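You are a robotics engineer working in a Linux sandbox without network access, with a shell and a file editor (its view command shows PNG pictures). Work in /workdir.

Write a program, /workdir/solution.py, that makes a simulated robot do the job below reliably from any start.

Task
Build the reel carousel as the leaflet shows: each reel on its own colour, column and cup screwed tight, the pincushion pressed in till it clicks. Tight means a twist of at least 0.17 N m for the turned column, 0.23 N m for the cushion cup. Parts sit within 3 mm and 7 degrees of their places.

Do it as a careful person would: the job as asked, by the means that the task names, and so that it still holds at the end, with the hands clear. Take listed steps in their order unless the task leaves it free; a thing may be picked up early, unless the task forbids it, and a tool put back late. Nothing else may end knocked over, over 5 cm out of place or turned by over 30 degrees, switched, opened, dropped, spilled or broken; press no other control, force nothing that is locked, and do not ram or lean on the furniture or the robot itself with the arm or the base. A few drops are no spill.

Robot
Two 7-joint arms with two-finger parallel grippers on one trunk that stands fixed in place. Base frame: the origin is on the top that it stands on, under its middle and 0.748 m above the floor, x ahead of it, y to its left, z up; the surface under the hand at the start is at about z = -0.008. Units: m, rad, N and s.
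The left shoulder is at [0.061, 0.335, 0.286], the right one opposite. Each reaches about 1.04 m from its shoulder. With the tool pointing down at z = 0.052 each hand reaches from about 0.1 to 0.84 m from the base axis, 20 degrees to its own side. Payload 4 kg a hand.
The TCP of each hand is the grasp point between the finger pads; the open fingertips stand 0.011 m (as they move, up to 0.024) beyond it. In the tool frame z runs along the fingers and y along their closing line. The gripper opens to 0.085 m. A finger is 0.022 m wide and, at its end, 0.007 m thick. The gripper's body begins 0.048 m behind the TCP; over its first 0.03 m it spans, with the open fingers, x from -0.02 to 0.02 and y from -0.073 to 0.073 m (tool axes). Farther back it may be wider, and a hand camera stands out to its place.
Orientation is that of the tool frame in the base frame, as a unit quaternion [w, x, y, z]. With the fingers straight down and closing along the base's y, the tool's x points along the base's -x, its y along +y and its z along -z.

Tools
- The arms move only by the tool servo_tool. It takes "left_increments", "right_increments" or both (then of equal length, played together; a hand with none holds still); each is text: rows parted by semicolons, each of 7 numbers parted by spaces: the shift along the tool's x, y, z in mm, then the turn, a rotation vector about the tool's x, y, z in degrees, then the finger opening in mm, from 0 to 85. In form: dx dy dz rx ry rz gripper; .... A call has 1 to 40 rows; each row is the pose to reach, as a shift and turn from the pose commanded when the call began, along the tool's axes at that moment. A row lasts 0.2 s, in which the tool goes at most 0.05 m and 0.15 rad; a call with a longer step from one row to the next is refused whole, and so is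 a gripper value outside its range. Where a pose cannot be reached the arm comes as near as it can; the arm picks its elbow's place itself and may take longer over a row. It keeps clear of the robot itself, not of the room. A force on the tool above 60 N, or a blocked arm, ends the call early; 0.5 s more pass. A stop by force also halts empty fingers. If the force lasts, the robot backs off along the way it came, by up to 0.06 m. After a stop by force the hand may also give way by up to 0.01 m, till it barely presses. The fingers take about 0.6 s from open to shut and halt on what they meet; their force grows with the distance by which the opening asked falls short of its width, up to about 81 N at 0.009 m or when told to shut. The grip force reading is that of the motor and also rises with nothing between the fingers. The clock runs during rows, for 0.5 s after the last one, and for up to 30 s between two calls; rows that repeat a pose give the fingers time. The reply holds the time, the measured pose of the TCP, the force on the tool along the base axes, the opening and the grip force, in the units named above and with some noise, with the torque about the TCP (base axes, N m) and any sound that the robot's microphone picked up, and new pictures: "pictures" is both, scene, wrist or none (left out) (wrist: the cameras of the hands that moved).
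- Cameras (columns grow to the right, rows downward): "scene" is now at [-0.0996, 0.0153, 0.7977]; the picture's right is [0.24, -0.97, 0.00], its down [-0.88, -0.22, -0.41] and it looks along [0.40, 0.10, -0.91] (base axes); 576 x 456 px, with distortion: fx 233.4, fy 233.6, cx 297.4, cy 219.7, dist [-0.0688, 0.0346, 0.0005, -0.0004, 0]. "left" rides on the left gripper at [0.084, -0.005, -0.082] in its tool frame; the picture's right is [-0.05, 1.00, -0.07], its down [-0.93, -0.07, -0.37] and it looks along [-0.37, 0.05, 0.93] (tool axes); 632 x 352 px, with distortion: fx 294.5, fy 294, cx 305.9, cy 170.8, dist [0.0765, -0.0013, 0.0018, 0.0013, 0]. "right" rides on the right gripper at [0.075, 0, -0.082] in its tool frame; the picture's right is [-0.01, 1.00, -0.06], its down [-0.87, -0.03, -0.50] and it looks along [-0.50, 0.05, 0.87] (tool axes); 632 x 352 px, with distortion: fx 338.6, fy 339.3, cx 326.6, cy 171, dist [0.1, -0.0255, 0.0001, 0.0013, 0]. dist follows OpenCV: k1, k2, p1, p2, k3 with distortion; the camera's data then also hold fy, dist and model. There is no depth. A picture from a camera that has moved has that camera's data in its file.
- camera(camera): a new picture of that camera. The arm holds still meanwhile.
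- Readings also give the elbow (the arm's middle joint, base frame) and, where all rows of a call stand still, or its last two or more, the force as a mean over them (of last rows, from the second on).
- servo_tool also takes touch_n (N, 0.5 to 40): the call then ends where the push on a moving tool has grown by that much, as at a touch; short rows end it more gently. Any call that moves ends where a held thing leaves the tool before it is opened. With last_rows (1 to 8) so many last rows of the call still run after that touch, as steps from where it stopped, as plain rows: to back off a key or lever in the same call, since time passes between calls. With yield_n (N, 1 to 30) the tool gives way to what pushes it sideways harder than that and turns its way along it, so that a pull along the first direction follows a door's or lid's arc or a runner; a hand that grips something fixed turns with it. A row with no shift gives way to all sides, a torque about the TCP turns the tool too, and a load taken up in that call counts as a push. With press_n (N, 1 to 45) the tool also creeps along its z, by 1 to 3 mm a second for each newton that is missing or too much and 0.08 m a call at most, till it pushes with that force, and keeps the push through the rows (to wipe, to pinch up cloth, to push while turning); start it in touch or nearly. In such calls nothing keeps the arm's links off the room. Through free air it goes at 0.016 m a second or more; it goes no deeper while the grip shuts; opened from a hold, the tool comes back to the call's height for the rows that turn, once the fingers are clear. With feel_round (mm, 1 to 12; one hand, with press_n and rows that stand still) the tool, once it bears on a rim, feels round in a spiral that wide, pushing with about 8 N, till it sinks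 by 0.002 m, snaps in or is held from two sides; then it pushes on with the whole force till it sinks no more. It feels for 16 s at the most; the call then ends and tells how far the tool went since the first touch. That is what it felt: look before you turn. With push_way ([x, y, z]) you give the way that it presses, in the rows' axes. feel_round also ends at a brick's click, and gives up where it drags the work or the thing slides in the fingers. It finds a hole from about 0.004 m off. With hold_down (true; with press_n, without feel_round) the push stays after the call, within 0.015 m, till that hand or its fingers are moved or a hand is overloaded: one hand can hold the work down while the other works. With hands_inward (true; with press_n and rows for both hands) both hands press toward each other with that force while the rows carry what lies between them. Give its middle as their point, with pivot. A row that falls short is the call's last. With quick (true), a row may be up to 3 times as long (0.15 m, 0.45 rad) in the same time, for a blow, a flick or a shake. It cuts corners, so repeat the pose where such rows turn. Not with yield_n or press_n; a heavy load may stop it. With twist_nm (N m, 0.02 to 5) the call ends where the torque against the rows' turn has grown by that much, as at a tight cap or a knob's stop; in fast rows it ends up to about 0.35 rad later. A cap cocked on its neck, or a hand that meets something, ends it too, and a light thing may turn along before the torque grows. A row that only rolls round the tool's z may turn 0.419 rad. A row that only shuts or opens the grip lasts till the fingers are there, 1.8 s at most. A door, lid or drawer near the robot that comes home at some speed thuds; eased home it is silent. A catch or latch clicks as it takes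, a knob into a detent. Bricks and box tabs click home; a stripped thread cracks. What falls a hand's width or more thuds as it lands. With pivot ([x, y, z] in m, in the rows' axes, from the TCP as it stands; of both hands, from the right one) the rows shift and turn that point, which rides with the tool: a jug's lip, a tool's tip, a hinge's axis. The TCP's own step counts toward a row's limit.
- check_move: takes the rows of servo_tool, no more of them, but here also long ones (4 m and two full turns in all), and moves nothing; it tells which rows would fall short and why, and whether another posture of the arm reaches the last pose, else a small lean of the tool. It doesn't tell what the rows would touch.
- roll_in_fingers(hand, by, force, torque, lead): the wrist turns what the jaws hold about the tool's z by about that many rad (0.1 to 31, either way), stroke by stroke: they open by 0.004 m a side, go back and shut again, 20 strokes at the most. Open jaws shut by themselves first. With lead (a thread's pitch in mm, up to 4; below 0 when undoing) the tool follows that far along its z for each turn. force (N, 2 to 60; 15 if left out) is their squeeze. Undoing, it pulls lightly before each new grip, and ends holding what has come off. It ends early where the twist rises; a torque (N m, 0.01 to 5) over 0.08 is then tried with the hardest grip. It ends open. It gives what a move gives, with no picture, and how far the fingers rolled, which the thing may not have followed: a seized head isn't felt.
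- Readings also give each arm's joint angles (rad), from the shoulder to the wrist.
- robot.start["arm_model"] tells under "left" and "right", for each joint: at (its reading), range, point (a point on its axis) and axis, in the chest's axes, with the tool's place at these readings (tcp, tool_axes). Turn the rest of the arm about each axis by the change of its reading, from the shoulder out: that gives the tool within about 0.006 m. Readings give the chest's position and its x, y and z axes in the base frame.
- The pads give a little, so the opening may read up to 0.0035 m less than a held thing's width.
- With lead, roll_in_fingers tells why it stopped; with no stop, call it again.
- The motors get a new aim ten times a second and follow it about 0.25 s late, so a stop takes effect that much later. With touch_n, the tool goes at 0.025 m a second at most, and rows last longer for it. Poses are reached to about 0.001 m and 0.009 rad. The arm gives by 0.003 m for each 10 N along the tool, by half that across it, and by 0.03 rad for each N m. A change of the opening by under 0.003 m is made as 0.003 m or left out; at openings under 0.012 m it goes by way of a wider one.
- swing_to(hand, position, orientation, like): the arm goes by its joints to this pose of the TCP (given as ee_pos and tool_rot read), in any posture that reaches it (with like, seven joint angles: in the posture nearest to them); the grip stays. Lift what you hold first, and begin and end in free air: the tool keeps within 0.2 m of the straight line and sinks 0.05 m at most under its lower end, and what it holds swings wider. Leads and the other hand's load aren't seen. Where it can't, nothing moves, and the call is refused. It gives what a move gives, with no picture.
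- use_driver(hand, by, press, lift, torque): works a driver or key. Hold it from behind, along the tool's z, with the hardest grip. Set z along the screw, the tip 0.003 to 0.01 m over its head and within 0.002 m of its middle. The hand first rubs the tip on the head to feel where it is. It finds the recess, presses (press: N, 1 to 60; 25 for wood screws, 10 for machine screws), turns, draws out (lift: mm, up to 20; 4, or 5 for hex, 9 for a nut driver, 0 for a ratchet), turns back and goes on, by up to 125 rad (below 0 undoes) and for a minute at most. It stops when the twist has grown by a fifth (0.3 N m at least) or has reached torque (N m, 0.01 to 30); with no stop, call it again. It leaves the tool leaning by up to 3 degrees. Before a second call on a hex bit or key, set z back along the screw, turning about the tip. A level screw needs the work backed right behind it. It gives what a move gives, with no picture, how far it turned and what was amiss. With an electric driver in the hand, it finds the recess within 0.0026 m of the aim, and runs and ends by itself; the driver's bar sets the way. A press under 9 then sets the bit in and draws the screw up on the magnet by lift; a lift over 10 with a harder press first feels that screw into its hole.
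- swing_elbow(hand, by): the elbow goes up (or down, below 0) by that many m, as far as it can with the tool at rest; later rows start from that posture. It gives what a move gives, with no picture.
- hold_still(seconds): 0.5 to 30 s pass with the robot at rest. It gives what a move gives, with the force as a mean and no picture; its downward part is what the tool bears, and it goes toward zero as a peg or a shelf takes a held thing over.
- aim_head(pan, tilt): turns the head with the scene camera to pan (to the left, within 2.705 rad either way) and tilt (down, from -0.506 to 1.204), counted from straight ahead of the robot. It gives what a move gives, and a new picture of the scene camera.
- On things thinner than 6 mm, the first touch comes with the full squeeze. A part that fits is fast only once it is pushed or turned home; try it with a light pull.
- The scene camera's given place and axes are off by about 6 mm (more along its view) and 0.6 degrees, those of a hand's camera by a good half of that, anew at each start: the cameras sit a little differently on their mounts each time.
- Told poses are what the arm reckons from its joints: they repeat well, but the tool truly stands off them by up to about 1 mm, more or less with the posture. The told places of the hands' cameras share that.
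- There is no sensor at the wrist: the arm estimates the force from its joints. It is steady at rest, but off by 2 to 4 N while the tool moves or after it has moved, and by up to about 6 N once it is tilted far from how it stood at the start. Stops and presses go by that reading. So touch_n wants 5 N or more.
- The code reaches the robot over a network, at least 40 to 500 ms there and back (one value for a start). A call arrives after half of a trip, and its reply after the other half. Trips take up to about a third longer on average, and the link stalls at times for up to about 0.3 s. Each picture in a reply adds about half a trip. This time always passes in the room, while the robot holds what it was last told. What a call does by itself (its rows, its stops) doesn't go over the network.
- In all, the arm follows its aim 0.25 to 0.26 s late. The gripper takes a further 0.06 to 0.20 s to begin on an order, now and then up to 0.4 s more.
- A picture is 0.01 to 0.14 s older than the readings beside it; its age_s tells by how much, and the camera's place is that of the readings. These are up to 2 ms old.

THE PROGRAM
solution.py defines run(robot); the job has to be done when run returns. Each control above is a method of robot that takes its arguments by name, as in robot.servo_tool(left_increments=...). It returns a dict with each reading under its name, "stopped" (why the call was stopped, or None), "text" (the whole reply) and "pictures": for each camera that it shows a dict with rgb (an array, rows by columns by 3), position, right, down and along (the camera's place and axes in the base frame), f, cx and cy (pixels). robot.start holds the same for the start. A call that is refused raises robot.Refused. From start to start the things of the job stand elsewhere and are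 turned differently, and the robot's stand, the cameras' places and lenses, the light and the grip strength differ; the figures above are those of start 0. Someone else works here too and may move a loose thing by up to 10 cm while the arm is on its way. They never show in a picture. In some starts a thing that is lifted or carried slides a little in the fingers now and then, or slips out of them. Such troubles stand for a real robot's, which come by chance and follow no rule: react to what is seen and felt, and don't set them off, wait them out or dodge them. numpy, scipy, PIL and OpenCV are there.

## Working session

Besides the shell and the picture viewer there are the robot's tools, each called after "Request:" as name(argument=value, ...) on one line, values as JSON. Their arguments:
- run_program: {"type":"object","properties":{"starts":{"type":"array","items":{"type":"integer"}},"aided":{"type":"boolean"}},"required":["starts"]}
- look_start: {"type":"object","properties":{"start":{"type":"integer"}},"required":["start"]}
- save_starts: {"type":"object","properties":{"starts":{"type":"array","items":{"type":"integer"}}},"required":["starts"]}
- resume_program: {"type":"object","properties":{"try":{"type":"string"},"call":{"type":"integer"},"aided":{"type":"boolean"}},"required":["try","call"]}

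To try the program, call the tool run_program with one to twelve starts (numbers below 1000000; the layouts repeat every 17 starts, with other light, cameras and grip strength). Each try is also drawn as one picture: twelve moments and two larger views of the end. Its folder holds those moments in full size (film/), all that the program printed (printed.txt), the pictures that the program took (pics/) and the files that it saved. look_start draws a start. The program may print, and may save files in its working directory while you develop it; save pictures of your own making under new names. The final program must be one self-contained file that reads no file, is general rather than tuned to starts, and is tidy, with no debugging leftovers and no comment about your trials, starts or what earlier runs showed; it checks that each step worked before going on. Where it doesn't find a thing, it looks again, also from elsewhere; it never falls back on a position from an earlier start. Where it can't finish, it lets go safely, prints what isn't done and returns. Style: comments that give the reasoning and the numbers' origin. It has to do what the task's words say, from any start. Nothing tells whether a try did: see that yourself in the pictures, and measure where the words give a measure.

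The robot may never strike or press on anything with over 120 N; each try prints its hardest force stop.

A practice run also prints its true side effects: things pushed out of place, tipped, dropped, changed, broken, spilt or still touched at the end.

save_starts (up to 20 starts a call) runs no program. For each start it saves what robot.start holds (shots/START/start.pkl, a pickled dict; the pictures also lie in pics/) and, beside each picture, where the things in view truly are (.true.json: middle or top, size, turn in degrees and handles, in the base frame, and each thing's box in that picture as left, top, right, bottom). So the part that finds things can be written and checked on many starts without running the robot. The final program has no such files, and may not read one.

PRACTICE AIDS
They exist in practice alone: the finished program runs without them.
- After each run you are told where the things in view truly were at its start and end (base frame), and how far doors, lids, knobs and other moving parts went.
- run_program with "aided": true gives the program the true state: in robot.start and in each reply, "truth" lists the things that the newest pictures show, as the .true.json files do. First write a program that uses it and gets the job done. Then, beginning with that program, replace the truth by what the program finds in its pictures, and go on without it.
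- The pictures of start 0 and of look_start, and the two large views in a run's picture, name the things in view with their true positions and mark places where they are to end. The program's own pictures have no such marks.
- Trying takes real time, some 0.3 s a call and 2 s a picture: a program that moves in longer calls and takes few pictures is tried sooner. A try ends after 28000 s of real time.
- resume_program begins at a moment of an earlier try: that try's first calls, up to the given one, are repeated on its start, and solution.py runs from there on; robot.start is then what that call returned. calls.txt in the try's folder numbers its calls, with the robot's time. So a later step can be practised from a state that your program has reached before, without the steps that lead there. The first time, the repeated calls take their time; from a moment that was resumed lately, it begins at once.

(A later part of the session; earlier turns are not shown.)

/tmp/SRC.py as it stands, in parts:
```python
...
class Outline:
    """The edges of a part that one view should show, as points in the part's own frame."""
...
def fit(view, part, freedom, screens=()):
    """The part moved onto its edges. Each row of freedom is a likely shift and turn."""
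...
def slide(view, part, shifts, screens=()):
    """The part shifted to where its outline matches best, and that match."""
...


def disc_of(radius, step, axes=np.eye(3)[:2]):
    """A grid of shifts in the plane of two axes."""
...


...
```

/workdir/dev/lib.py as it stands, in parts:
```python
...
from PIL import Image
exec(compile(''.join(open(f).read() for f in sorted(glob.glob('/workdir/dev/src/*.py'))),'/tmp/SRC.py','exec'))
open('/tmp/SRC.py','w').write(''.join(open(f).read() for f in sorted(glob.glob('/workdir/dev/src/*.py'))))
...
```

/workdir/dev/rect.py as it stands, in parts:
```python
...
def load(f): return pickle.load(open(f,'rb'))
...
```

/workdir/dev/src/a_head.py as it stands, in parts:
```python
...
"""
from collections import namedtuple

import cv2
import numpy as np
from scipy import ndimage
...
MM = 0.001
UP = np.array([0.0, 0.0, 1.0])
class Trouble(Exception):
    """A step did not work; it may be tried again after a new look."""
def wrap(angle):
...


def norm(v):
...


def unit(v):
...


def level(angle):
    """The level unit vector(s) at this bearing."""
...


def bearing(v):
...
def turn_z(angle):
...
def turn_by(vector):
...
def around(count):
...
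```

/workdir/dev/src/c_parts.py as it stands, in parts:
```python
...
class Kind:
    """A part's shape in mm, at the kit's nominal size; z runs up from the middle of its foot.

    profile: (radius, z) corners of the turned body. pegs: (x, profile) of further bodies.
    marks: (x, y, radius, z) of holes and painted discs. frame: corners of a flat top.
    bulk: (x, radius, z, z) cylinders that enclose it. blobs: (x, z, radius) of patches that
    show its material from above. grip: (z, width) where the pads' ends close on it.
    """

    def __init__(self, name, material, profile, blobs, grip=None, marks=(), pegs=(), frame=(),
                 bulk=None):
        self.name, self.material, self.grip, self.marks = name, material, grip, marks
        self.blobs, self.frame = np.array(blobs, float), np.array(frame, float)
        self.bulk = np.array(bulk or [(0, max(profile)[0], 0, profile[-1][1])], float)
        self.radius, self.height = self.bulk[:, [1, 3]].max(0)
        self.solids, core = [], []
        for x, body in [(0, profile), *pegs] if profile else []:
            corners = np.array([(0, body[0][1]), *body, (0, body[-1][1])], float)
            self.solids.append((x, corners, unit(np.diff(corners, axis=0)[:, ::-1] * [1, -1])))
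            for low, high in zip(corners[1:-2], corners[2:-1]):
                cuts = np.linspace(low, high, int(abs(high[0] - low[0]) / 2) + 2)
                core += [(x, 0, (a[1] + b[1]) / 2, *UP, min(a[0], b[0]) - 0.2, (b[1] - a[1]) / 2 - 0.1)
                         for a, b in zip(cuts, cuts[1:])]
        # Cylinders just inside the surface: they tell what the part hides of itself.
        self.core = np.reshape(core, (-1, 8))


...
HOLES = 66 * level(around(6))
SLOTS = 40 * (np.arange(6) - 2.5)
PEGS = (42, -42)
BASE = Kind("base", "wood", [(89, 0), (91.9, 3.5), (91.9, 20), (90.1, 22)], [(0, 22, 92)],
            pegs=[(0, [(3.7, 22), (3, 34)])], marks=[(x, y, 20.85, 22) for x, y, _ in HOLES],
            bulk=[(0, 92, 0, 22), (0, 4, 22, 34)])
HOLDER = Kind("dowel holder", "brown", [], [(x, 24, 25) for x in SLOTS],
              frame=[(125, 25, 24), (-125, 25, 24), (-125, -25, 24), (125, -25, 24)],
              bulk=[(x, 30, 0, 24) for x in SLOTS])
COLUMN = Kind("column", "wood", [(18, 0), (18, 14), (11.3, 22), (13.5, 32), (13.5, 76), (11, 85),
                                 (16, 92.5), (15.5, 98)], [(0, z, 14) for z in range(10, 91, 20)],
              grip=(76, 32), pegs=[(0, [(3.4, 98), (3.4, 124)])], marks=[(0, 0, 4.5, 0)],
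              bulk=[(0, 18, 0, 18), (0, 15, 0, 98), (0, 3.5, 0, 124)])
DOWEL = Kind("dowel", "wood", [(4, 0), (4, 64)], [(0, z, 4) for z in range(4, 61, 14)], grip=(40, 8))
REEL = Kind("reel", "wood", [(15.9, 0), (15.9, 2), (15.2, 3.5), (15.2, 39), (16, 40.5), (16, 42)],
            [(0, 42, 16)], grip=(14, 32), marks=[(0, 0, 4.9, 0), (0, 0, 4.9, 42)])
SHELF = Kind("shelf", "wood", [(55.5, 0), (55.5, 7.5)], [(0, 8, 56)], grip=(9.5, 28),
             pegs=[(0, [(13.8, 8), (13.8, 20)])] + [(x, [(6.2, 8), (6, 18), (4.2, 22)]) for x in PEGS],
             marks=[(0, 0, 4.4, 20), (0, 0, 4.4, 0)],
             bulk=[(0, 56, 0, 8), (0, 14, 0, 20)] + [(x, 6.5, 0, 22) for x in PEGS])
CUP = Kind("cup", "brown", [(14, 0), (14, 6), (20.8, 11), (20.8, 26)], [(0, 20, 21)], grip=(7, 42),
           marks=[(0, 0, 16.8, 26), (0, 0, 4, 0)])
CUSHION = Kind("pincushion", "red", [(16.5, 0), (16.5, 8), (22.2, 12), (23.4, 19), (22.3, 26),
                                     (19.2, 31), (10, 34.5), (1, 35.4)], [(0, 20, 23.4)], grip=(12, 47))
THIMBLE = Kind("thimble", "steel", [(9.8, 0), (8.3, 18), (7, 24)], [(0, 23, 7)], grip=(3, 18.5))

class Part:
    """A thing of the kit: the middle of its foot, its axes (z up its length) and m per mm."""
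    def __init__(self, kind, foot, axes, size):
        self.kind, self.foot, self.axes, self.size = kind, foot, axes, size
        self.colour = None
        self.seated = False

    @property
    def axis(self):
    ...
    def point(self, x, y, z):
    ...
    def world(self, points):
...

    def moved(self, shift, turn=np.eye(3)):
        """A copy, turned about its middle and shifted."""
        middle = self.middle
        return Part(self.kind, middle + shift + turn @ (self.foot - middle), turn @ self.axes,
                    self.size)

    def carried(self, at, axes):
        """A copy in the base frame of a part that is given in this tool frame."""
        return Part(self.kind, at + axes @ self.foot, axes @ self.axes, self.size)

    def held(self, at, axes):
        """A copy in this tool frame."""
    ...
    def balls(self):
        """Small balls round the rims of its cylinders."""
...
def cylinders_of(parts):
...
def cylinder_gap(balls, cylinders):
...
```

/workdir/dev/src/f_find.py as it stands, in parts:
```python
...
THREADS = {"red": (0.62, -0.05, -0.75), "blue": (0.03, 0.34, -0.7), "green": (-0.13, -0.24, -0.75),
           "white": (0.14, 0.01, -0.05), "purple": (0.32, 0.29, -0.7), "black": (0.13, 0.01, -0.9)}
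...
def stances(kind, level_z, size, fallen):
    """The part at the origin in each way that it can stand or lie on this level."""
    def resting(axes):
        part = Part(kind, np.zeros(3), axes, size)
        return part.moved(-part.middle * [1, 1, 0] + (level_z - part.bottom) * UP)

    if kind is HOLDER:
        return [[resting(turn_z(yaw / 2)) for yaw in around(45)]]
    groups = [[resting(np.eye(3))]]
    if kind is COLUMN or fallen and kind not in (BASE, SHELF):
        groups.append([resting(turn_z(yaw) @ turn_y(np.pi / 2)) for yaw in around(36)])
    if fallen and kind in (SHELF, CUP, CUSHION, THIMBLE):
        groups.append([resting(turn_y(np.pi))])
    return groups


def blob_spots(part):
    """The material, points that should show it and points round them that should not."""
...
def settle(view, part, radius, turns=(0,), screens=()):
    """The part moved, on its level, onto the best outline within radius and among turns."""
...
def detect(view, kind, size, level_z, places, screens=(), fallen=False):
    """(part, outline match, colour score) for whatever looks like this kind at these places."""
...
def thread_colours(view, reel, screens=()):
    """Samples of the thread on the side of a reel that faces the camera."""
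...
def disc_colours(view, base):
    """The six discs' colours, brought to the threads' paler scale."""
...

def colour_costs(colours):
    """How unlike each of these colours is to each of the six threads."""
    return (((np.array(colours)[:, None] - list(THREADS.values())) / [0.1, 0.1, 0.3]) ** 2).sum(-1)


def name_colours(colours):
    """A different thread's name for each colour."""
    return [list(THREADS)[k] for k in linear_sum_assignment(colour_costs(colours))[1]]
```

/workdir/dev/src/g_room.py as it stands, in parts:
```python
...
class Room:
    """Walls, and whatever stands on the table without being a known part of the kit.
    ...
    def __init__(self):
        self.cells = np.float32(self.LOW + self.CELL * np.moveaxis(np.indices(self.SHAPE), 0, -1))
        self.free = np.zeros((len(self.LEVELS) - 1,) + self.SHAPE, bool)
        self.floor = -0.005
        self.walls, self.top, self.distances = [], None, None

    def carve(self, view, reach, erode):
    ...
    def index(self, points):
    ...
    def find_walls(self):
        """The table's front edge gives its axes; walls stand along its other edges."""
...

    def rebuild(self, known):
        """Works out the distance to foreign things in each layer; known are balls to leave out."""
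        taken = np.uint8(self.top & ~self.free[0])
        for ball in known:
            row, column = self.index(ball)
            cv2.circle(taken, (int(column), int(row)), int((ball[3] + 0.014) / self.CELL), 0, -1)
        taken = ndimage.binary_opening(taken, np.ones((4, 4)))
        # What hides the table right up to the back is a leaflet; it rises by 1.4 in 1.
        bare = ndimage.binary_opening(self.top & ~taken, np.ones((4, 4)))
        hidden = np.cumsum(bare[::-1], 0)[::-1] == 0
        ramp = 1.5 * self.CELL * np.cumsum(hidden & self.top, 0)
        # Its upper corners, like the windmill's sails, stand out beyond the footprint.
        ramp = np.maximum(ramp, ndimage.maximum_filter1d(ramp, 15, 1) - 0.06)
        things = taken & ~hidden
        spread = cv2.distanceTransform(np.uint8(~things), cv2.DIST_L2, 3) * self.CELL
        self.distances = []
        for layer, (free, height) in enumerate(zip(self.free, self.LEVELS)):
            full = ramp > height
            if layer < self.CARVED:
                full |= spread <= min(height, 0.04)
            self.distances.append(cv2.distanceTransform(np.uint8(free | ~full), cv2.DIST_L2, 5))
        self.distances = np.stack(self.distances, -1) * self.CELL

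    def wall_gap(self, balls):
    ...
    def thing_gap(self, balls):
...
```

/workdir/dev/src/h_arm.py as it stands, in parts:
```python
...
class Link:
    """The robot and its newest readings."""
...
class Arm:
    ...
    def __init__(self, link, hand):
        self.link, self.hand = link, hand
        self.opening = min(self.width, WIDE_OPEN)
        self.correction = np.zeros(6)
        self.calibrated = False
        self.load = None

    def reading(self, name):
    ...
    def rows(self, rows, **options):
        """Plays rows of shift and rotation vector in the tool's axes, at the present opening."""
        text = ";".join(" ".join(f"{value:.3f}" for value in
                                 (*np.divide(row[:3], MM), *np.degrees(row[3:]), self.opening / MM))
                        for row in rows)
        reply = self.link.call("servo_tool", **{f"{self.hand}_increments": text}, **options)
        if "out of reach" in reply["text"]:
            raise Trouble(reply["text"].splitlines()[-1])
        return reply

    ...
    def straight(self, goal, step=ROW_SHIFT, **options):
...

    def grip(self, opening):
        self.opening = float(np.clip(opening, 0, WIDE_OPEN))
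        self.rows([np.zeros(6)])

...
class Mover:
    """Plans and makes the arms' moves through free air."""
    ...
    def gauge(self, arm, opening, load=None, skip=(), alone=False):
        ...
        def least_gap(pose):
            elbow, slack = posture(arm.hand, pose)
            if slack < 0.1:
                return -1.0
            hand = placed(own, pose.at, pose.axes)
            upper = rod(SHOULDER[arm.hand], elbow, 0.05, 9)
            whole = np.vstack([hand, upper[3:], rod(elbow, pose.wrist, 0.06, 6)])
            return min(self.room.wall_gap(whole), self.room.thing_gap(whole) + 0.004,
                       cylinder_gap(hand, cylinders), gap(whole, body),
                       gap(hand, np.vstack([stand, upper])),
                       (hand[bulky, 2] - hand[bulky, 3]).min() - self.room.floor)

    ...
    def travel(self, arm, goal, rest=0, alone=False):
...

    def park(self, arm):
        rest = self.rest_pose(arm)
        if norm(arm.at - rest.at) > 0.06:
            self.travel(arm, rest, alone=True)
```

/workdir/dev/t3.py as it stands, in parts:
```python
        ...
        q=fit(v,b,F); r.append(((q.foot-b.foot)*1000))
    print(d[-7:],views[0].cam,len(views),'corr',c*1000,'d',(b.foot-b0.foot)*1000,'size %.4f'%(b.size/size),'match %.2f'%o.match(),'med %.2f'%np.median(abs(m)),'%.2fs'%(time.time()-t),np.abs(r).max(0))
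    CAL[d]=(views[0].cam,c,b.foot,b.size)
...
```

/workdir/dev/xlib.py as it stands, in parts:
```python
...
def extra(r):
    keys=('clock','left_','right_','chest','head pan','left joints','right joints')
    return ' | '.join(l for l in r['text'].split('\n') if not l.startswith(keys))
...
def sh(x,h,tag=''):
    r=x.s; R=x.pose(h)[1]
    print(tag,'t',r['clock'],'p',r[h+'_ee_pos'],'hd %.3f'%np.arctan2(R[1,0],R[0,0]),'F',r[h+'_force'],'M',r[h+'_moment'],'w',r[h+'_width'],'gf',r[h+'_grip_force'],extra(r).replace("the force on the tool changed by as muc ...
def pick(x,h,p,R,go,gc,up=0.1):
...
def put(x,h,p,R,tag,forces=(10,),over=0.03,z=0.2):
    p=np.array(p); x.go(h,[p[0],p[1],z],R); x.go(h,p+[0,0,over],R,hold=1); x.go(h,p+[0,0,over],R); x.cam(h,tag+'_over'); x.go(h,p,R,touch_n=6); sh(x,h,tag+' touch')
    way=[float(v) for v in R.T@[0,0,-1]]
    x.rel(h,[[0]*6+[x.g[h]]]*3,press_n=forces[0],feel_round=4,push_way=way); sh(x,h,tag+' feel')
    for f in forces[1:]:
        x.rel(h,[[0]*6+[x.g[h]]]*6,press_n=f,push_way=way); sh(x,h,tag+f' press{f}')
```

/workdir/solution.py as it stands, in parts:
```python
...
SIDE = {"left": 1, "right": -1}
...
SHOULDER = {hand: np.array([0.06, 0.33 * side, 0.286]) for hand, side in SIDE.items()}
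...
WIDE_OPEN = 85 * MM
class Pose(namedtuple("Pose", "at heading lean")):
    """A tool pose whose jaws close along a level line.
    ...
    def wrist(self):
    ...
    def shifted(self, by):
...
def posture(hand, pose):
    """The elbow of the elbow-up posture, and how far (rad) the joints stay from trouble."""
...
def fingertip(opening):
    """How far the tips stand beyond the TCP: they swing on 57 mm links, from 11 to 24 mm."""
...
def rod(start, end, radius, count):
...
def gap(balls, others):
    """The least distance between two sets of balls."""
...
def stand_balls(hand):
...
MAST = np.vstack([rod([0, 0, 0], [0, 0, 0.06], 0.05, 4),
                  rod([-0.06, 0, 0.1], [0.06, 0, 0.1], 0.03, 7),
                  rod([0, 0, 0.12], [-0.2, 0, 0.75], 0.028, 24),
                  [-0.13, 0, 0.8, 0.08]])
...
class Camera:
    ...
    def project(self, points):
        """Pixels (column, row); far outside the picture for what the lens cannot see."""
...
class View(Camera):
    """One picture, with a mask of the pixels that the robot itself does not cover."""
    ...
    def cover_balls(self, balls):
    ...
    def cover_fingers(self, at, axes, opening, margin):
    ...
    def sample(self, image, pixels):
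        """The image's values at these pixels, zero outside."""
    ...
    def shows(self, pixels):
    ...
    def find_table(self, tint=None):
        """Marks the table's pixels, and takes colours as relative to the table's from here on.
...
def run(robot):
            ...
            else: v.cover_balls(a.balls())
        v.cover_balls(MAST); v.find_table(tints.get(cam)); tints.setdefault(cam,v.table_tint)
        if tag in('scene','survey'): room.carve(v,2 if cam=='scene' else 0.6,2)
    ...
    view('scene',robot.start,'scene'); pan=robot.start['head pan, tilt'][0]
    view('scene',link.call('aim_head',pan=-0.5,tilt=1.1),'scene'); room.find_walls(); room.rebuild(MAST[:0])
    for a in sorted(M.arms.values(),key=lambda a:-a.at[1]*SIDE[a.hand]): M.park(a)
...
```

View /workdir/dev/a.png

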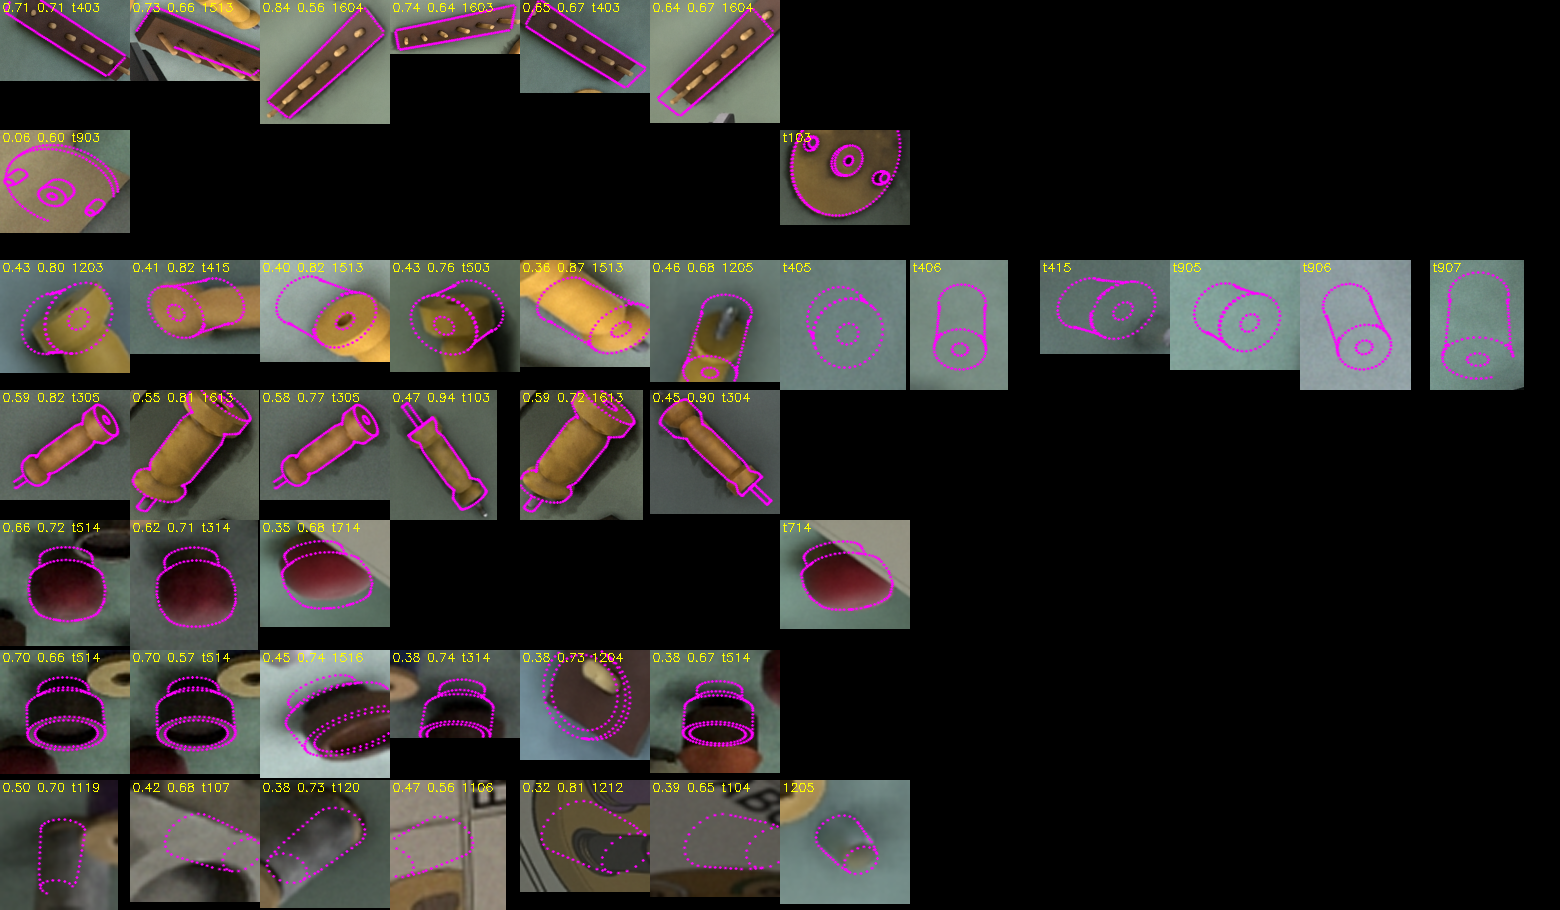

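```bash
cd /workdir && python3 - <<'EOF'
import pickle
for i in (0,2,14):
    s=pickle.load(open(f'shots/{i}/start.pkl','rb'))
    if i==0: print(list(s.keys())); print(s['text'][-900:])
    print(i,[ (s[h+'_ee_pos'],s[h+'_joint angles']) for h in('left','right')])
for i in range(17):
    s=pickle.load(open(f'shots/{i}/start.pkl','rb')); print(i,s['left_ee_pos'],s['right_ee_pos'],s['left_joint angles'][6],s['right_joint angles'][6],s['head pan, tilt'])
p=pickle.load(open('runs/010_start3/08_reel.pkl','rb')); print(list(p['state'].keys())); print(p['state']['text'][-500:])
EOF
```

```text
['stopped', 'text', 'clock', 'left_ee_pos', 'left_tool_rot', 'left_force', 'left_moment', 'left_width', 'left_grip_force', 'left_joint angles', 'left_elbow', 'right_ee_pos', 'right_tool_rot', 'right_force', 'right_moment', 'right_width', 'right_grip_force', 'right_joint angles', 'right_elbow', 'chest position', 'chest axes', 'head pan, tilt', 'pictures', 'arm_model']
clock: 0.0
left_ee_pos: [0.4756, 0.4086, 0.2707]
left_tool_rot: [0.0, 0.001, 1.0, 0.0]
left_force: [0.0, 0.0, 0.0]
left_moment: [0.0, 0.0, 0.0]
left_width: 0.0853
left_grip_force: 0.0
left_joint angles: [0.232, 0.33, 0.579, 1.625, -0.188, 1.244, -2.758]
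left_elbow: [0.1971, 0.3042, 0.683]
right_ee_pos: [0.4472, -0.107, 0.2714]
right_tool_rot: [0.0, 0.001, 1.0, 0.0]
right_force: [0.0, 0.0, 0.0]
right_moment: [0.0, 0.0, 0.0]
right_width: 0.0853
right_grip_force: 0.0
right_joint angles: [0.188, 0.407, -0.487, 1.515, 0.194, 1.269, 2.442]
right_elbow: [0.2219, -0.305, 0.674]
chest position: [0.0, -0.0, 0.286]
chest axes: [[1.0, -0.0002, 0.0], [0.0002, 1.0, 0.0], [0.0, 0.0, 1.0]]
head pan, tilt: [0.246, 1.147]
0 [([0.4756, 0.4086, 0.2707], [0.232, 0.33, 0.579, 1.625, -0.188, 1.244, -2.758]), ([0.4472, -0.107, 0.2714], [0.188, 0.407, -0.487, 1.515, 0.194, 1.269, 2.442])]
2 [([0.4297, 0.3325, 0.3039], [2.079, -0.562, 1.546, 1.719, 0.565, 1.459, 2.536]), ([0.4427, -0.1236, 0.3049], [0.051, 0.38, -0.646, 1.475, 0.23, 1.361, 2.433])]
14 [([0.0645, 0.801, 0.2784], [-1.389, 0.412, 0.264, 1.436, -0.108, 1.307, -1.48]), ([0.3747, 0.0351, 0.2854], [0.853, 0.433, -0.003, 1.372, 0.002, 1.337, 2.283])]
0 [0.4756, 0.4086, 0.2707] [0.4472, -0.107, 0.2714] -2.758 2.442 [0.246, 1.147]
1 [0.0648, 0.8009, 0.2394] [0.3695, 0.0699, 0.2138] -1.452 2.211 [0.564, 1.07]
2 [0.4297, 0.3325, 0.3039] [0.4427, -0.1236, 0.3049] 2.536 2.433 [0.194, 1.066]
3 [0.453, -0.0775, 0.3481] [0.4117, -0.4729, 0.3054] 2.34 -2.532 [-0.183, 1.114]
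4 [0.5346, 0.5227, 0.2585] [0.3735, 0.0403, 0.2688] -2.402 2.278 [0.525, 1.084]
5 [0.374, -0.039, 0.331] [0.4332, -0.4871, 0.3104] 2.285 -2.487 [-0.384, 1.133]
6 [0.5398, 0.0619, 0.2874] [0.3697, -0.2732, 0.3312] 2.477 2.292 [-0.127, 1.056]
7 [0.0617, 0.6756, 0.3454] [0.3693, 0.0725, 0.289] -1.569 2.231 [0.672, 0.979]
8 [0.4965, 0.3226, 0.2432] [0.5056, -0.1986, 0.2347] 2.599 2.456 [0.215, 1.178]
9 [0.513, 0.4357, 0.2857] [0.3665, -0.0826, 0.3316] -2.679 2.403 [0.227, 1.147]
10 [0.4174, 0.4343, 0.3236] [0.3754, 0.0264, 0.3487] -2.731 2.304 [0.419, 1.201]
11 [0.5015, 0.21, 0.286] [0.422, -0.1833, 0.326] 2.56 2.491 [0.061, 1.089]
12 [0.4508, 0.0929, 0.2624] [0.4655, -0.281, 0.3308] 2.388 2.498 [0.3, 1.201]
13 [0.4492, 0.1021, 0.322] [0.4126, -0.2032, 0.3397] 2.417 2.522 [0.049, 1.082]
14 [0.0645, 0.801, 0.2784] [0.3747, 0.0351, 0.2854] -1.48 2.283 [0.908, 1.004]
15 [0.4596, 0.0168, 0.2339] [0.3865, -0.4366, 0.3071] 2.358 -2.662 [-0.143, 1.066]
16 [0.3926, 0.5397, 0.3341] [0.3721, 0.0547, 0.3148] -2.461 2.267 [0.721, 1.152]
['stopped', 'text', 'clock', 'left_ee_pos', 'left_tool_rot', 'left_force', 'left_moment', 'left_width', 'left_grip_force', 'left_joint angles', 'left_elbow', 'right_ee_pos', 'right_tool_rot', 'right_force', 'right_moment', 'right_width', 'right_grip_force', 'right_joint angles', 'right_elbow', "left joints allow a turn about the tool's z of", 'chest position', 'chest axes', 'head pan, tilt']

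right_ee_pos: [0.1384, -0.6193, 0.3611]
right_tool_rot: [0.003, 0.794, -0.608, 0.002]
right_force: [0.0, -4.1, 0.0]
right_moment: [0.64, -0.11, -0.1]
right_width: 0.0853
right_grip_force: 0.1
right_joint angles: [-0.009, -0.164, 1.133, 1.745, 0.155, 1.463, -0.188]
right_elbow: [-0.0031, -0.339, 0.702]
left joints allow a turn about the tool's z of: [4.014, -3.142]
chest position: [-0.0, 0.0002, 0.2859]
chest axes: [[1.0, 0.0, 0.0], [0.0, 1.0, 0.0], [0.0, 0.0, 1.0]]
head pan, tilt: [-0.183, 1.1]
```

```bash
cd /workdir && ls dev/src && cat dev/src/f_find.py | sed -n 45,125p
```

```text
a_head.py
b_robot.py
c_parts.py
d_view.py
e_fit.py
f_find.py
g_room.py
h_arm.py
        material, blobs = "thread", np.array([(0, 14, 16), (0, 28, 16)])
    centres = part.world(np.c_[blobs[:, 0], 0 * blobs[:, 0], blobs[:, 1]])[:, None]
    radii = blobs[:, 2, None, None] * part.size
    spokes = level(around(12 if len(blobs) == 1 else 6) + bearing(part.axes[:, 1]))
    inside = (centres + np.maximum(0.6 * radii, radii - 5 * MM) * spokes).reshape(-1, 3)
    outside = (centres + (radii + 6 * MM) * spokes).reshape(-1, 3)
    beyond = (norm((outside - centres)[..., :2]) > radii[:, 0] + 5 * MM).all(0)
    return material, inside, outside[beyond]


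def candidates(view, models, places, unclaimed):
    """The places and turns at which the picture's colours suit the part best."""
    shade = likeness(view, blob_spots(models[0])[0]) * unclaimed
    # Round a part there is little but table, and above all no more of its own material.
    clutter = 0.55 * shade + np.float32(0.25) * (unclaimed > view.table)

    def shown(spots, shifts, image=shade):
        return view.sample(image, view.project(np.float32(spots + shifts[:, None]))).mean(1)

    if len(models) > 1:
        middle = blob_spots(models[0])[1].mean(0) * UP
        places = places[shown(middle + 2 * MM * level(around(3)), places) > 0.5]
    scores = np.zeros((len(models), len(places)))
    for score, model in zip(scores, models):
        _, inside, outside = blob_spots(model)
        score[:] = shown(inside, places)
        likely = score > 0.55
        score[likely] -= shown(outside, places[likely], clutter)
    found = []
    while len(found) < 8 and scores.max(initial=0) > 0.55:
        turn, place = np.unravel_index(scores.argmax(), scores.shape)
        found.append((models[turn].moved(places[place]), scores[turn, place]))
        scores[:, norm(places - places[place]) < max(models[0].kind.radius, 15) * MM] = 0
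    return found


def settle(view, part, radius, turns=(0,), screens=()):
    """The part moved, on its level, onto the best outline within radius and among turns."""
    step = max(norm(part.middle - view.at) / view.lens["f"], radius / 12)
    shifts = disc_of(max(radius, 2 * step), step)
    best = max((slide(view, part.moved(np.zeros(3), turn_z(turn)), shifts, screens) for turn in turns),
               key=lambda result: result[1])[0]
    return fit(view, best, ON_LEVEL, screens)


def unknown_turns(part):
    """The turns that a part's colours leave open."""
    if part.kind in (BASE, SHELF):
        return around(12) / (6 if part.kind is BASE else 2)
    if part.kind is HOLDER:
        return [-0.03, 0, 0.03]
    if abs(part.axis[2]) > 0.7:
        return [0]
    if part.kind in (COLUMN, DOWEL):
        return [half + turn for half in (0, np.pi) for turn in (-0.14, -0.07, 0, 0.07, 0.14)]
    return around(24)


def detect(view, kind, size, level_z, places, screens=(), fallen=False):
    """(part, outline match, colour score) for whatever looks like this kind at these places."""
    found, unclaimed = [], view.clear.copy()
    for other in screens:
        view.cover(other.balls()[:, :3], unclaimed)
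    for models in stances(kind, level_z, size, fallen):
        for guess, score in candidates(view, models, places, unclaimed):
            doubt = 0.004 + size * (0.1 * kind.height + 0.2 * kind.blobs[:, 0].max())
            part = settle(view, guess, doubt, unknown_turns(guess), screens)
            outline = Outline(view, part, screens)
            if outline.share > 0.75:
                found.append((part, outline.match(), score))
    return found


def thread_colours(view, reel, screens=()):
    """Samples of the thread on the side of a reel that faces the camera."""
    out = np.tile(level(around(24)), (5, 1))
    points = 15.3 * out + np.repeat([9, 15, 21, 27, 33], 24)[:, None] * UP
    points = points[(unit(reel.local(view.at) - points) * out).sum(1) > 0.25]
    return view.sample(view.colour, view.project(reel.world(points[in_sight(view, reel, points, screens)])))
```

```bash
cd /workdir && python3 - <<'EOF'
def sub(p,*pairs):
    p='/workdir/dev/src/'+p; s=open(p).read()
    for a,b in pairs:
        assert a in s,(p,a); s=s.replace(a,b)
    open(p,'w').write(s)
sub('a_head.py',("from collections import namedtuple\n","from collections import namedtuple\nfrom copy import copy\nfrom itertools import product\n"))
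sub('c_parts.py',
("for x, body in [(0, profile), *pegs] if profile else []:","for x, body in [(0, profile), *pegs] if profile else pegs:"),
("              bulk=[(x, 30, 0, 24) for x in SLOTS])","              pegs=[(x, [(4, 24), (4, 70)]) for x in SLOTS], bulk=[(x, 30, 0, 24) for x in SLOTS])"),
("grip: (z, width) where the pads' ends close on it.","grip: its width between the pads, the z of the pads' ends\n    when it stands, and the z of their middle when it lies."),
("grip=(76, 32)","grip=(32, 76, 54)"),("grip=(40, 8)","grip=(8, 40, 48)"),("grip=(14, 32)","grip=(32, 16, 24)"),("grip=(9.5, 28)","grip=(28, 10, 0)"),
("grip=(7, 42)","grip=(42, 7, 19)"),("grip=(12, 47)","grip=(47, 12, 24)"),("grip=(3, 18.5)","grip=(18.5, 3, 17)"),
("""        self.colour = None
        self.seated = False
""","""        self.seated = self.checked = False
        self.thread = []
"""),
("""    def moved(self, shift, turn=np.eye(3)):
        \"\"\"A copy, turned about its middle and shifted.\"\"\"
        middle = self.middle
        return Part(self.kind, middle + shift + turn @ (self.foot - middle), turn @ self.axes,
                    self.size)
""","""    def become(self, other):
        self.foot, self.axes = other.foot, other.axes

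    def moved(self, shift, turn=np.eye(3)):
        \"\"\"A copy, turned about its middle and shifted.\"\"\"
        return self.carried(self.middle + shift - turn @ self.middle, turn)
"""),
("        return Part(self.kind, at + axes @ self.foot, axes @ self.axes, self.size)\n","        twin = copy(self)\n        twin.foot, twin.axes = at + axes @ self.foot, axes @ self.axes\n        return twin\n"))
sub('f_find.py',
("""    groups = [[resting(np.eye(3))]]
    if kind is COLUMN or""","""    groups = [] if kind in (COLUMN, DOWEL) and not fallen else [[resting(np.eye(3))]]
    if kind in (COLUMN, DOWEL) or"""),
("""def colour_costs(colours):
    \"\"\"How unlike each of these colours is to each of the six threads.\"\"\"
    return (((np.array(colours)[:, None] - list(THREADS.values())) / [0.1, 0.1, 0.3]) ** 2).sum(-1)


def name_colours(colours):
    \"\"\"A different thread's name for each colour.\"\"\"
    return [list(THREADS)[k] for k in linear_sum_assignment(colour_costs(colours))[1]]
""","""def name_colours(colours, names):
    \"\"\"For each colour a different one of these threads' names.\"\"\"
    apart = (np.array(colours)[:, None] - [THREADS[name] for name in names]) / [0.1, 0.1, 0.3]
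    return [names[k] for k in linear_sum_assignment((apart**2).sum(-1))[1]]
"""))
sub('g_room.py',
("        self.floor = -0.005\n","        self.unexplained = np.ones(self.SHAPE, np.uint8)\n        self.floor = -0.005\n"),
("""    def rebuild(self, known):
        \"\"\"Works out the distance to foreign things in each layer; known are balls to leave out.\"\"\"
        taken = np.uint8(self.top & ~self.free[0])
        for ball in known:
            row, column = self.index(ball)
            cv2.circle(taken, (int(column), int(row)), int((ball[3] + 0.014) / self.CELL), 0, -1)
        taken = ndimage.binary_opening(taken, np.ones((4, 4)))
""","""    def explain(self, middle, radius):
        \"\"\"Notes that a known thing, and its shadow, hides the table here.\"\"\"
        row, column = self.index(middle)
        cv2.circle(self.unexplained, (int(column), int(row)), int((radius + 0.016) / self.CELL), 0, -1)

    def rebuild(self):
        \"\"\"Works out the distance to foreign things in each layer.\"\"\"
        taken = ndimage.binary_opening(self.top & ~self.free[0] & self.unexplained, np.ones((4, 4)))
"""))
sub('h_arm.py',
("        self.calibrated = False\n","""        picture = link.robot.start["pictures"][hand]
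        self.lens_at = (picture["position"] - self.at) @ self.axes
        self.lens_axes = self.axes.T @ np.c_[picture["right"], picture["down"], picture["along"]]
"""),
("""        if "out of reach" in reply["text"]:
            raise Trouble(reply["text"].splitlines()[-1])
""","""        for line in reply["text"].splitlines():
            if "out of reach" in line:
                raise Trouble(line)
"""),
("""            return min(self.room.wall_gap(whole), self.room.thing_gap(whole) + 0.004,
""","""            # What no picture has shown to be empty is only likely to be in the way.
            foreign = self.room.thing_gap(whole) + 0.004
            return min(self.room.wall_gap(whole), max(foreign, 0.2 * foreign),
"""),
("""    def park(self, arm):""","""    def unwind(self):
        \"\"\"Brings the arms to rest from the start, where a wrist may be near its roll's end.\"\"\"
        for arm in sorted(self.arms.values(), key=lambda arm: -arm.at[1] * SIDE[arm.hand]):
            roll, pose = arm.reading("joint angles")[6], arm.pose
            excess = SIDE[arm.hand] * (roll - np.clip(roll, -1.5, 1.5))
            if excess * wrap(pose.heading - bearing(pose.at - SHOULDER[arm.hand])) > 0:
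                arm.straight(pose._replace(heading=pose.heading + excess))
            self.park(arm)

    def park(self, arm):"""))
EOF
cat > dev/src/i_eyes.py <<'EOF'
# ---------------------------------------------------------------- keeping track

# In the order in which they are told apart: what is found is left out of the next search.
KIT = {HOLDER: 1, SHELF: 1, REEL: 6, COLUMN: 1, CUSHION: 1, CUP: 1, DOWEL: 6, THIMBLE: 2}
ANY_HEIGHT = np.diag([0.01, 0.01, 0.01, 0, 0, 0.1])[[0, 1, 2, 5]]


class Eyes:
    """Takes the pictures and keeps the list of parts true to them."""

    def __init__(self, link, room, mover, parts):
        self.link, self.room, self.mover, self.parts = link, room, mover, parts
        self.tints, self.stations, self.fallen = {}, [], set()
        self.base, self.discs = None, None
        for middle in (np.zeros(3), *SHOULDER.values()):
            room.explain(middle, 0.06)

    def view(self, camera, reply):
        arm = self.mover.arms.get(camera)
        view = View(reply["pictures"][camera], arm.correction if arm else np.zeros(6))
        view.cover_balls(MAST)
        for other in self.mover.arms.values():
            view.cover_balls(stand_balls(camera) if other is arm else other.balls())
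        if arm:
            view.cover_fingers(arm.at, arm.axes, min(arm.width, WIDE_OPEN), 1.5 * MM)
            self.stations.append(view.at)
        view.find_table(self.tints.get(camera))
        self.tints.setdefault(camera, view.table_tint)
        return view

    def picture(self, arm):
        return self.view(arm.hand, self.link.call("camera", camera=arm.hand))

    def overview(self, reply):
        view = self.view("scene", reply)
        self.room.carve(view, 2.0, 2)
        self.room.find_walls()
        self.room.rebuild()
        return view

    def turn_head(self, pan):
        return self.overview(self.link.call("aim_head", pan=pan, tilt=1.1))

    def look_at(self, target, distance, arm=None, wish=None):
        """A view of the target: steep, cheap to reach and from a new side, or as wished.

        A wish is the hand's roll and lean, and how far off the picture's middle the target is.
        """
        options = []
        for arm in [arm] if arm else self.mover.arms.values():
            own, now = bearing(target - SHOULDER[arm.hand]), arm.pose
            rolled = wrap(now.heading - bearing(now.wrist - SHOULDER[arm.hand]))
            for roll, lean in product(np.arange(-2.5, 2.6, 0.5), np.arange(-1.05, 0.8, 0.35)):
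                axes = Pose(target, own + roll, lean).axes
                for side, farther in product((0, -0.4, 0.4), (1, 1.25, 1.6)):
                    ray = axes @ arm.lens_axes @ unit(np.array([side, -0.1, 1]))
                    eye = target - farther * distance * ray
                    pose = Pose(eye - axes @ arm.lens_at, own + roll, lean)
                    if wish:
                        cost = np.abs(np.subtract((roll, lean, side), wish)) @ [1, 2, 1]
                    else:
                        cost = (4 * (1 + ray[2]) + abs(side) + 0.5 * abs(lean) + 0.15 * abs(roll - rolled)
                                + 2 * norm(pose.at - now.at) + 3 * bool(arm.load)
                                + (norm(eye - self.stations[-12:]) < 0.08).sum())
                    if ray[2] < -0.5 and pose.at[2] > self.room.floor + 0.12:
                        options.append((cost + 3 * farther, arm, pose, eye))
        gauges = {arm: self.mover.gauge(arm, WIDE_OPEN, arm.load) for arm in self.mover.arms.values()}
        body = np.vstack([MAST, *map(stand_balls, SIDE)])
        for _, arm, pose, eye in sorted(options, key=lambda option: option[0]):
            if gauges[arm](pose) > 0.02 and gap(rod(eye, target, 0.01, 14)[:-1], body) > 0:
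                if not arm.load:
                    arm.opening = WIDE_OPEN
                self.mover.travel(arm, pose, rest=1)
                return self.picture(arm)
        raise Trouble("no camera can get a look at the place")

    def places(self, view, reach=0.56):
        """A fine grid over the stretch of table that the view shows well."""
        places = disc_of(min(reach, 0.9), 3 * MM) + [*view.at[:2], self.room.floor]
        rays = view.at - places
        places = places[(norm(rays) < np.minimum(reach, 1.8 * rays[:, 2]))
                        & self.room.top[self.room.index(places)]]
        return places[view.shows(view.project(places[:, None] + 0.01 * UP))[:, 0]]

    def spot_base(self):
        """The base as the head's camera sees it; the kit's size varies by some 8 %."""
        ahead = self.link.robot.start["head pan, tilt"][0]
        for pan in (ahead, ahead - 0.6, ahead + 0.6):
            view = self.turn_head(pan)
            places = self.places(view, 1.3)
            found = [result for size in np.arange(0.91, 1.11, 0.03) * MM
                     for result in detect(view, BASE, size, self.room.floor, places)]
            base, match, _ = max(found, key=lambda result: result[1], default=(None, 0, 0))
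            if match > 0.5:
                return base
        raise Trouble("the base is not to be seen")

    def calibrate(self, arm, base):
        """Calibrates a hand's camera on the base; returns the base and the views taken."""
        sightings = []
        for distance, *wish in [(0.27, 2, 0, 0.4), (0.25, 1, 0.35, 0), (0.36, 0, 0, -0.4),
                                (0.24, -1, -0.35, 0), (0.27, -2, 0, -0.4)]:
            view = self.look_at(base.middle, distance, arm, wish)
            guesses = [base.moved((base.middle - view.at) * k) for k in np.arange(-0.09, 0.1, 0.015)]
            guess = max((slide(view, guess, disc_of(0.03, 0.002)) for guess in guesses),
                        key=lambda result: result[1])[0]
            sightings.append((view, fit(view, fit(view, guess, ANY_HEIGHT), ANY_HEIGHT)))
        correction, base = calibrate(sightings)
        if min(Outline(view, base).match() for view, _ in sightings) < 0.7:
            raise Trouble("the views of the base don't agree")
        arm.correction = correction
        return base, [view for view, _ in sightings]

    def get_ready(self):
        """Finds the base, calibrates both hands' cameras and takes stock of the parts."""
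        base, views = self.spot_base(), []
        self.parts[:] = [base]
        self.update_room()
        # The nearer arm comes last: it sees the base best, so its measure is the one kept.
        for arm in sorted(self.mover.arms.values(),
                          key=lambda arm: -abs(norm((base.foot - SHOULDER[arm.hand])[:2]) - 0.4)):
            base, taken = self.calibrate(arm, base)
            views += taken
        self.base, self.parts[:], self.room.floor = base, [base], base.foot[2]
        colours = np.median([disc_colours(view, base) for view in views], 0)
        self.discs = name_colours(colours, list(THREADS))
        for view in reversed(views):
            self.notice(view)

    def update_room(self):
        for row in cylinders_of(self.parts):
            self.room.explain(row[:3], max(row[6], row[7] * norm(row[3:5])))
        self.room.rebuild()

    def others(self, part):
        loads = [arm.load.carried(arm.at, arm.axes) for arm in self.mover.arms.values() if arm.load]
        return [other for other in self.parts if other is not part] + loads

    def missing(self, kind):
        return KIT[kind] - sum(part.kind is kind for part in self.others(None))

    def loose(self, *kinds):
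        return [part for part in self.parts if part.kind in kinds and not part.seated]

    def notice(self, view):
        """Forgets the parts that have gone from their places, and adds those that are new."""
        for part in self.loose(*KIT):
            screens = self.others(part)
            if norm(part.middle - view.at) > 0.5 or Outline(view, part, screens).share < 0.7:
                continue
            bare = view.sample(view.table, view.project(blob_spots(part)[1])).mean()
            match = slide(view, part, disc_of(0.004, 0.001), screens)[1]
            if match < 0.2 and bare > 0.6:
                self.parts.remove(part)
            elif part.kind is REEL and match > 0.5:
                part.thread.extend(thread_colours(view, part, screens))
        wanted = [kind for kind in KIT if self.missing(kind) > 0]
        places = self.places(view) if wanted else None
        for kind in wanted:
            if kind is not DOWEL or DOWEL in self.fallen:
                self.admit(view, detect(view, kind, self.base.size, self.room.floor, places,
                                        self.others(None), kind in self.fallen))
        self.room.carve(view, 0.5, 3)
        self.update_room()

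    def admit(self, view, found):
        for part, match, score in sorted(found, key=lambda result: -result[1] * result[2]):
            # A thimble mirrors the table, so its outline is the faintest.
            sure = match * score > (0.33 if part.kind in (THIMBLE, COLUMN, HOLDER) else 0.42)
            apart = cylinder_gap(np.r_[part.middle, 0][None], cylinders_of(self.parts)) > 3 * MM
            if sure and apart and self.missing(part.kind) > 0:
                if part.kind is REEL:
                    part.thread.extend(thread_colours(view, part, self.parts))
                self.parts.append(part)
                if part.kind is HOLDER:
                    self.fill_holder(view, part)

    def fill_holder(self, view, holder):
        """Puts the dowels that are not on the carousel into the slots that show them best."""
        self.parts[:] = [part for part in self.parts
                         if part.kind is not DOWEL or part.seated or not part.upright]
        dowels = [Part(DOWEL, holder.point(x, 0, 6), np.eye(3), holder.size) for x in SLOTS]
        dowels.sort(key=lambda dowel: -Outline(view, dowel, [holder]).match())
        self.parts += dowels[:self.missing(DOWEL)]

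    def search(self, found, focus, looks=14):
        """Looks over the table, from the focus outward, till found() says that it is enough."""
        cells = self.room.cells[::6, ::6][(self.room.top & (self.room.distances[..., 5] > 0))[::6, ::6]]
        cells = np.c_[cells, np.full(len(cells), self.room.floor)]
        cells = cells[np.minimum(*(norm(cells - shoulder) for shoulder in SHOULDER.values())) < 0.8]
        nearness = np.exp(-(norm(cells[:, None] - cells) / 0.1) ** 2)
        hope = 1 / (1 + (norm((cells - focus)[:, :2]) / 0.3) ** 3)
        for _ in range(looks):
            if found():
                break
            best = (nearness @ hope).argmax()
            hope *= 1 - 0.7 * nearness[best]
            try:
                view = self.look_at(cells[best], 0.36)
            except Trouble:
                continue
            self.notice(view)
            # A part counts as seen only with all of it in the picture.
            whole = view.shows(view.project(cells[:, None] + 0.04 * level(around(6)) + 0.02 * UP))
            hope[whole.all(1) & (norm(cells - view.at) < 0.52)] *= 0.06
        return found()

    def confirm(self, view, part):
        """Measures a loose part anew in a close view; forgets it if it isn't there."""
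        screens = self.others(part)
        turns = [0] if abs(part.axis[2]) > 0.7 and part.kind is not SHELF else [-0.1, 0, 0.1, np.pi]
        seen = settle(view, part, 0.01, turns, screens)
        there = Outline(view, seen, screens).match() > 0.33
        if there:
            part.become(seen)
        else:
            self.parts.remove(part)
        self.notice(view)
        if part not in self.parts:
            raise Trouble(f"the {part.kind.name} is not where it was")

    def sight_base(self, view):
        """Measures the base anew, if enough of it shows; what sits on it goes along."""
        screens = self.others(self.base)
        if Outline(view, self.base, screens).share < 0.15:
            return
        seen = settle(view, self.base, 0.003, [-0.03, 0, 0.03], screens)
        if Outline(view, seen, screens).match() < 0.6:
            seen = settle(view, seen, 0.02, np.arange(-0.5, 0.51, 0.05), screens)
        seen = fit(view, seen, ANY_HEIGHT * [[1], [1], [0.03], [1]], screens)
        if Outline(view, seen, screens).match() < 0.45:
            raise Trouble("the base is not where it was")
        for part in self.parts:
            if part.seated:
                part.become(part.held(self.base.foot, self.base.axes).carried(seen.foot, seen.axes))
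        self.base.become(seen)

    def sight_load(self, view, arm):
        """Measures how the held part sits in the fingers.

        The jaws centre it, so it can only have slid along the pads or swung between them.
        """
        part = arm.load.carried(arm.at, arm.axes)
        x, y, z = arm.axes.T
        none = np.zeros(3)
        freedom = np.array([[*x * MM, *none], [*z * MM, *none], [*y * MM, *none],
                            [*none, *y * 0.01], [*none, *part.axis * 0.05]])
        kept = fit(view, part, 0.4 * freedom)
        guesses = [part.moved(none, turn_by(y * swing)) for swing in np.arange(-0.45, 0.46, 0.075)]
        slid = max((slide(view, guess, disc_of(0.014, 0.001, np.array([x, z]))) for guess in guesses),
                   key=lambda result: result[1])[0]
        slid = fit(view, slid, freedom * [[4], [4], [0.4], [8], [1]])
        matches = [Outline(view, guess).match() for guess in (kept, slid)]
        arm.load = (slid if matches[1] > matches[0] + 0.12 else kept).held(arm.at, arm.axes)
        if part.kind is REEL:
            arm.load.thread.extend(thread_colours(view, arm.load.carried(arm.at, arm.axes)))


EOF
cat > dev/src/j_plan.py <<'EOF'
# ---------------------------------------------------------------- choosing grips

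def grasp_on(part, heading, lean):
    """The pose that has the part's axis 10 mm in from the pads' ends, or as near as its
    surroundings let the pads' lower corner come."""
    width, standing, lying = part.kind.grip
    if part.upright:
        centre, lowest = part.point(0, 0, standing + 8), part.point(0, 0, standing)[2]
    else:
        centre, lowest = part.point(0, 0, lying), part.bottom + 2 * MM
    tip, down = fingertip(width * part.size), Pose(centre, heading, lean).axes[:, 2]
    at = centre - (tip - 0.01) * down
    corner = at[2] + tip * down[2] - 0.011 * abs(np.sin(lean))
    return Pose(at + max(lowest - corner, 0) * UP, heading, lean)


def placing(load, seat, heading):
    """The pose that stands the held part on the seat; a shelf's pegs decide the heading."""
    lean = -np.arctan2(load.axis[0], -load.axis[2])
    if load.kind is SHELF and seat.seated:
        pegs = bearing(Pose(seat.foot, heading, lean).axes @ load.axes[:, 0])
        heading += wrap(2 * (seat.yaw - pegs)) / 2
    return Pose(seat.foot - Pose(seat.foot, heading, lean).axes @ load.foot, heading, lean)


def opening_for(part):
    return part.kind.grip[0] * part.size + 12 * MM


def headroom(part):
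    """How far over its grasp the fingertips are well clear of the part."""
    if not part.upright:
        return (2 * part.kind.radius + 25) * part.size
    return max(part.kind.height - part.kind.grip[1] + 25, 50) * part.size


class Planner:
    """Weighs poses: one point of cost is worth about 20 degrees of lean, or a 7 mm gap."""

    HEADINGS = around(24)
    DETOUR = 5

    def __init__(self, room, mover, parts):
        self.room, self.mover, self.parts = room, mover, parts
        self.failures = []

    def strain(self, arm, gauge, pose, rise):
        cost = 0
        for stage in (pose, pose.shifted(rise * UP)):
            least = gauge(stage)
            if least < -0.01:
                return np.inf
            cost += (max(0.014 - least, 0) / 0.007) ** 2 + 4 * max(0.45 - posture(arm.hand, stage)[1], 0)
        for other, failed in self.failures:
            if other is arm and norm(failed.at - pose.at) < 0.03:
                cost += 2.5 * np.exp(-np.sum((failed.axes - pose.axes) ** 2) / 1.5)
        return cost

    def gauge_at(self, arm, seat):
        """The gauge for a hand at a part that sits here, without the parts that carry it."""
        skip = [part for part in self.parts if part.kind not in (BASE, HOLDER)
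                and cylinder_gap(seat.balls(), part.cylinders()) < MM]
        return self.mover.gauge(arm, opening_for(seat), skip=skip)

    def stroke(self, arm, seat):
        """The first heading and the length of the longest free turn of the hand over a seat."""
        gauge, own = self.gauge_at(arm, seat), bearing(seat.foot - SHOULDER[arm.hand])
        headings = own + np.arange(-2.5, 2.51, 0.1)
        runs = ndimage.label([gauge(grasp_on(seat, heading, 0.0)) > 0.012 for heading in headings])[0]
        if not runs.any():
            return own, 0.0
        longest = headings[runs == np.bincount(runs)[1:].argmax() + 1]
        return longest[0], longest[-1] - longest[0]

    def way_in(self, arm, load, seat):
        """The cost and the pose of setting the load on the seat."""
        poses = [placing(load, seat, heading) for heading in self.HEADINGS]
        extra = 0
        if seat.seated and load.kind in TIGHT:
            # A thread is started by rolling the wrist, so the part has to be on the tool's axis.
            first, length = self.stroke(arm, seat)
            poses, extra = [placing(load, seat, first)], 0.5 * (5 - length)
            if abs(poses[0].lean) > 0.06 or norm(load.foot[:2]) > 3 * MM or length < 0.8:
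                return np.inf, None
        gauge, rise = self.gauge_at(arm, seat), headroom(seat)
        own = bearing(seat.foot - SHOULDER[arm.hand])
        return min(((self.strain(arm, gauge, pose, rise) + 0.1 * abs(wrap(pose.heading - own)) + extra,
                     pose) for pose in poses), key=lambda option: option[0])

    def way_down(self, arm, load, seat, near):
        """The cost and the pose of standing the load on the table, for a better grip."""
        plain = grasp_on(seat, 0.0, 0.0)
        next_arm = min(self.mover.arms.values(), key=lambda other: (other is not arm) + min(
            self.way_in(other, seat.moved(np.zeros(3), turn_z(turn)).held(plain.at, plain.axes), seat)[0]
            for turn in (around(4) / 2 if seat.kind is SHELF else [0])))
        cells = self.room.cells[::5, ::5][self.room.top[::5, ::5]]
        spots = np.c_[cells, np.full(len(cells), self.room.floor)]
        costs = 2 * norm(spots - near) + 20 * np.maximum(0.15 - spots[:, 0], 0)
        for hand in (arm.hand, next_arm.hand):
            costs += 20 * np.maximum(abs(norm((spots - SHOULDER[hand])[:, :2]) - 0.46) - 0.15, 0)
        cylinders, options = cylinders_of(self.parts), []
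        for k in np.argsort(costs)[:300]:
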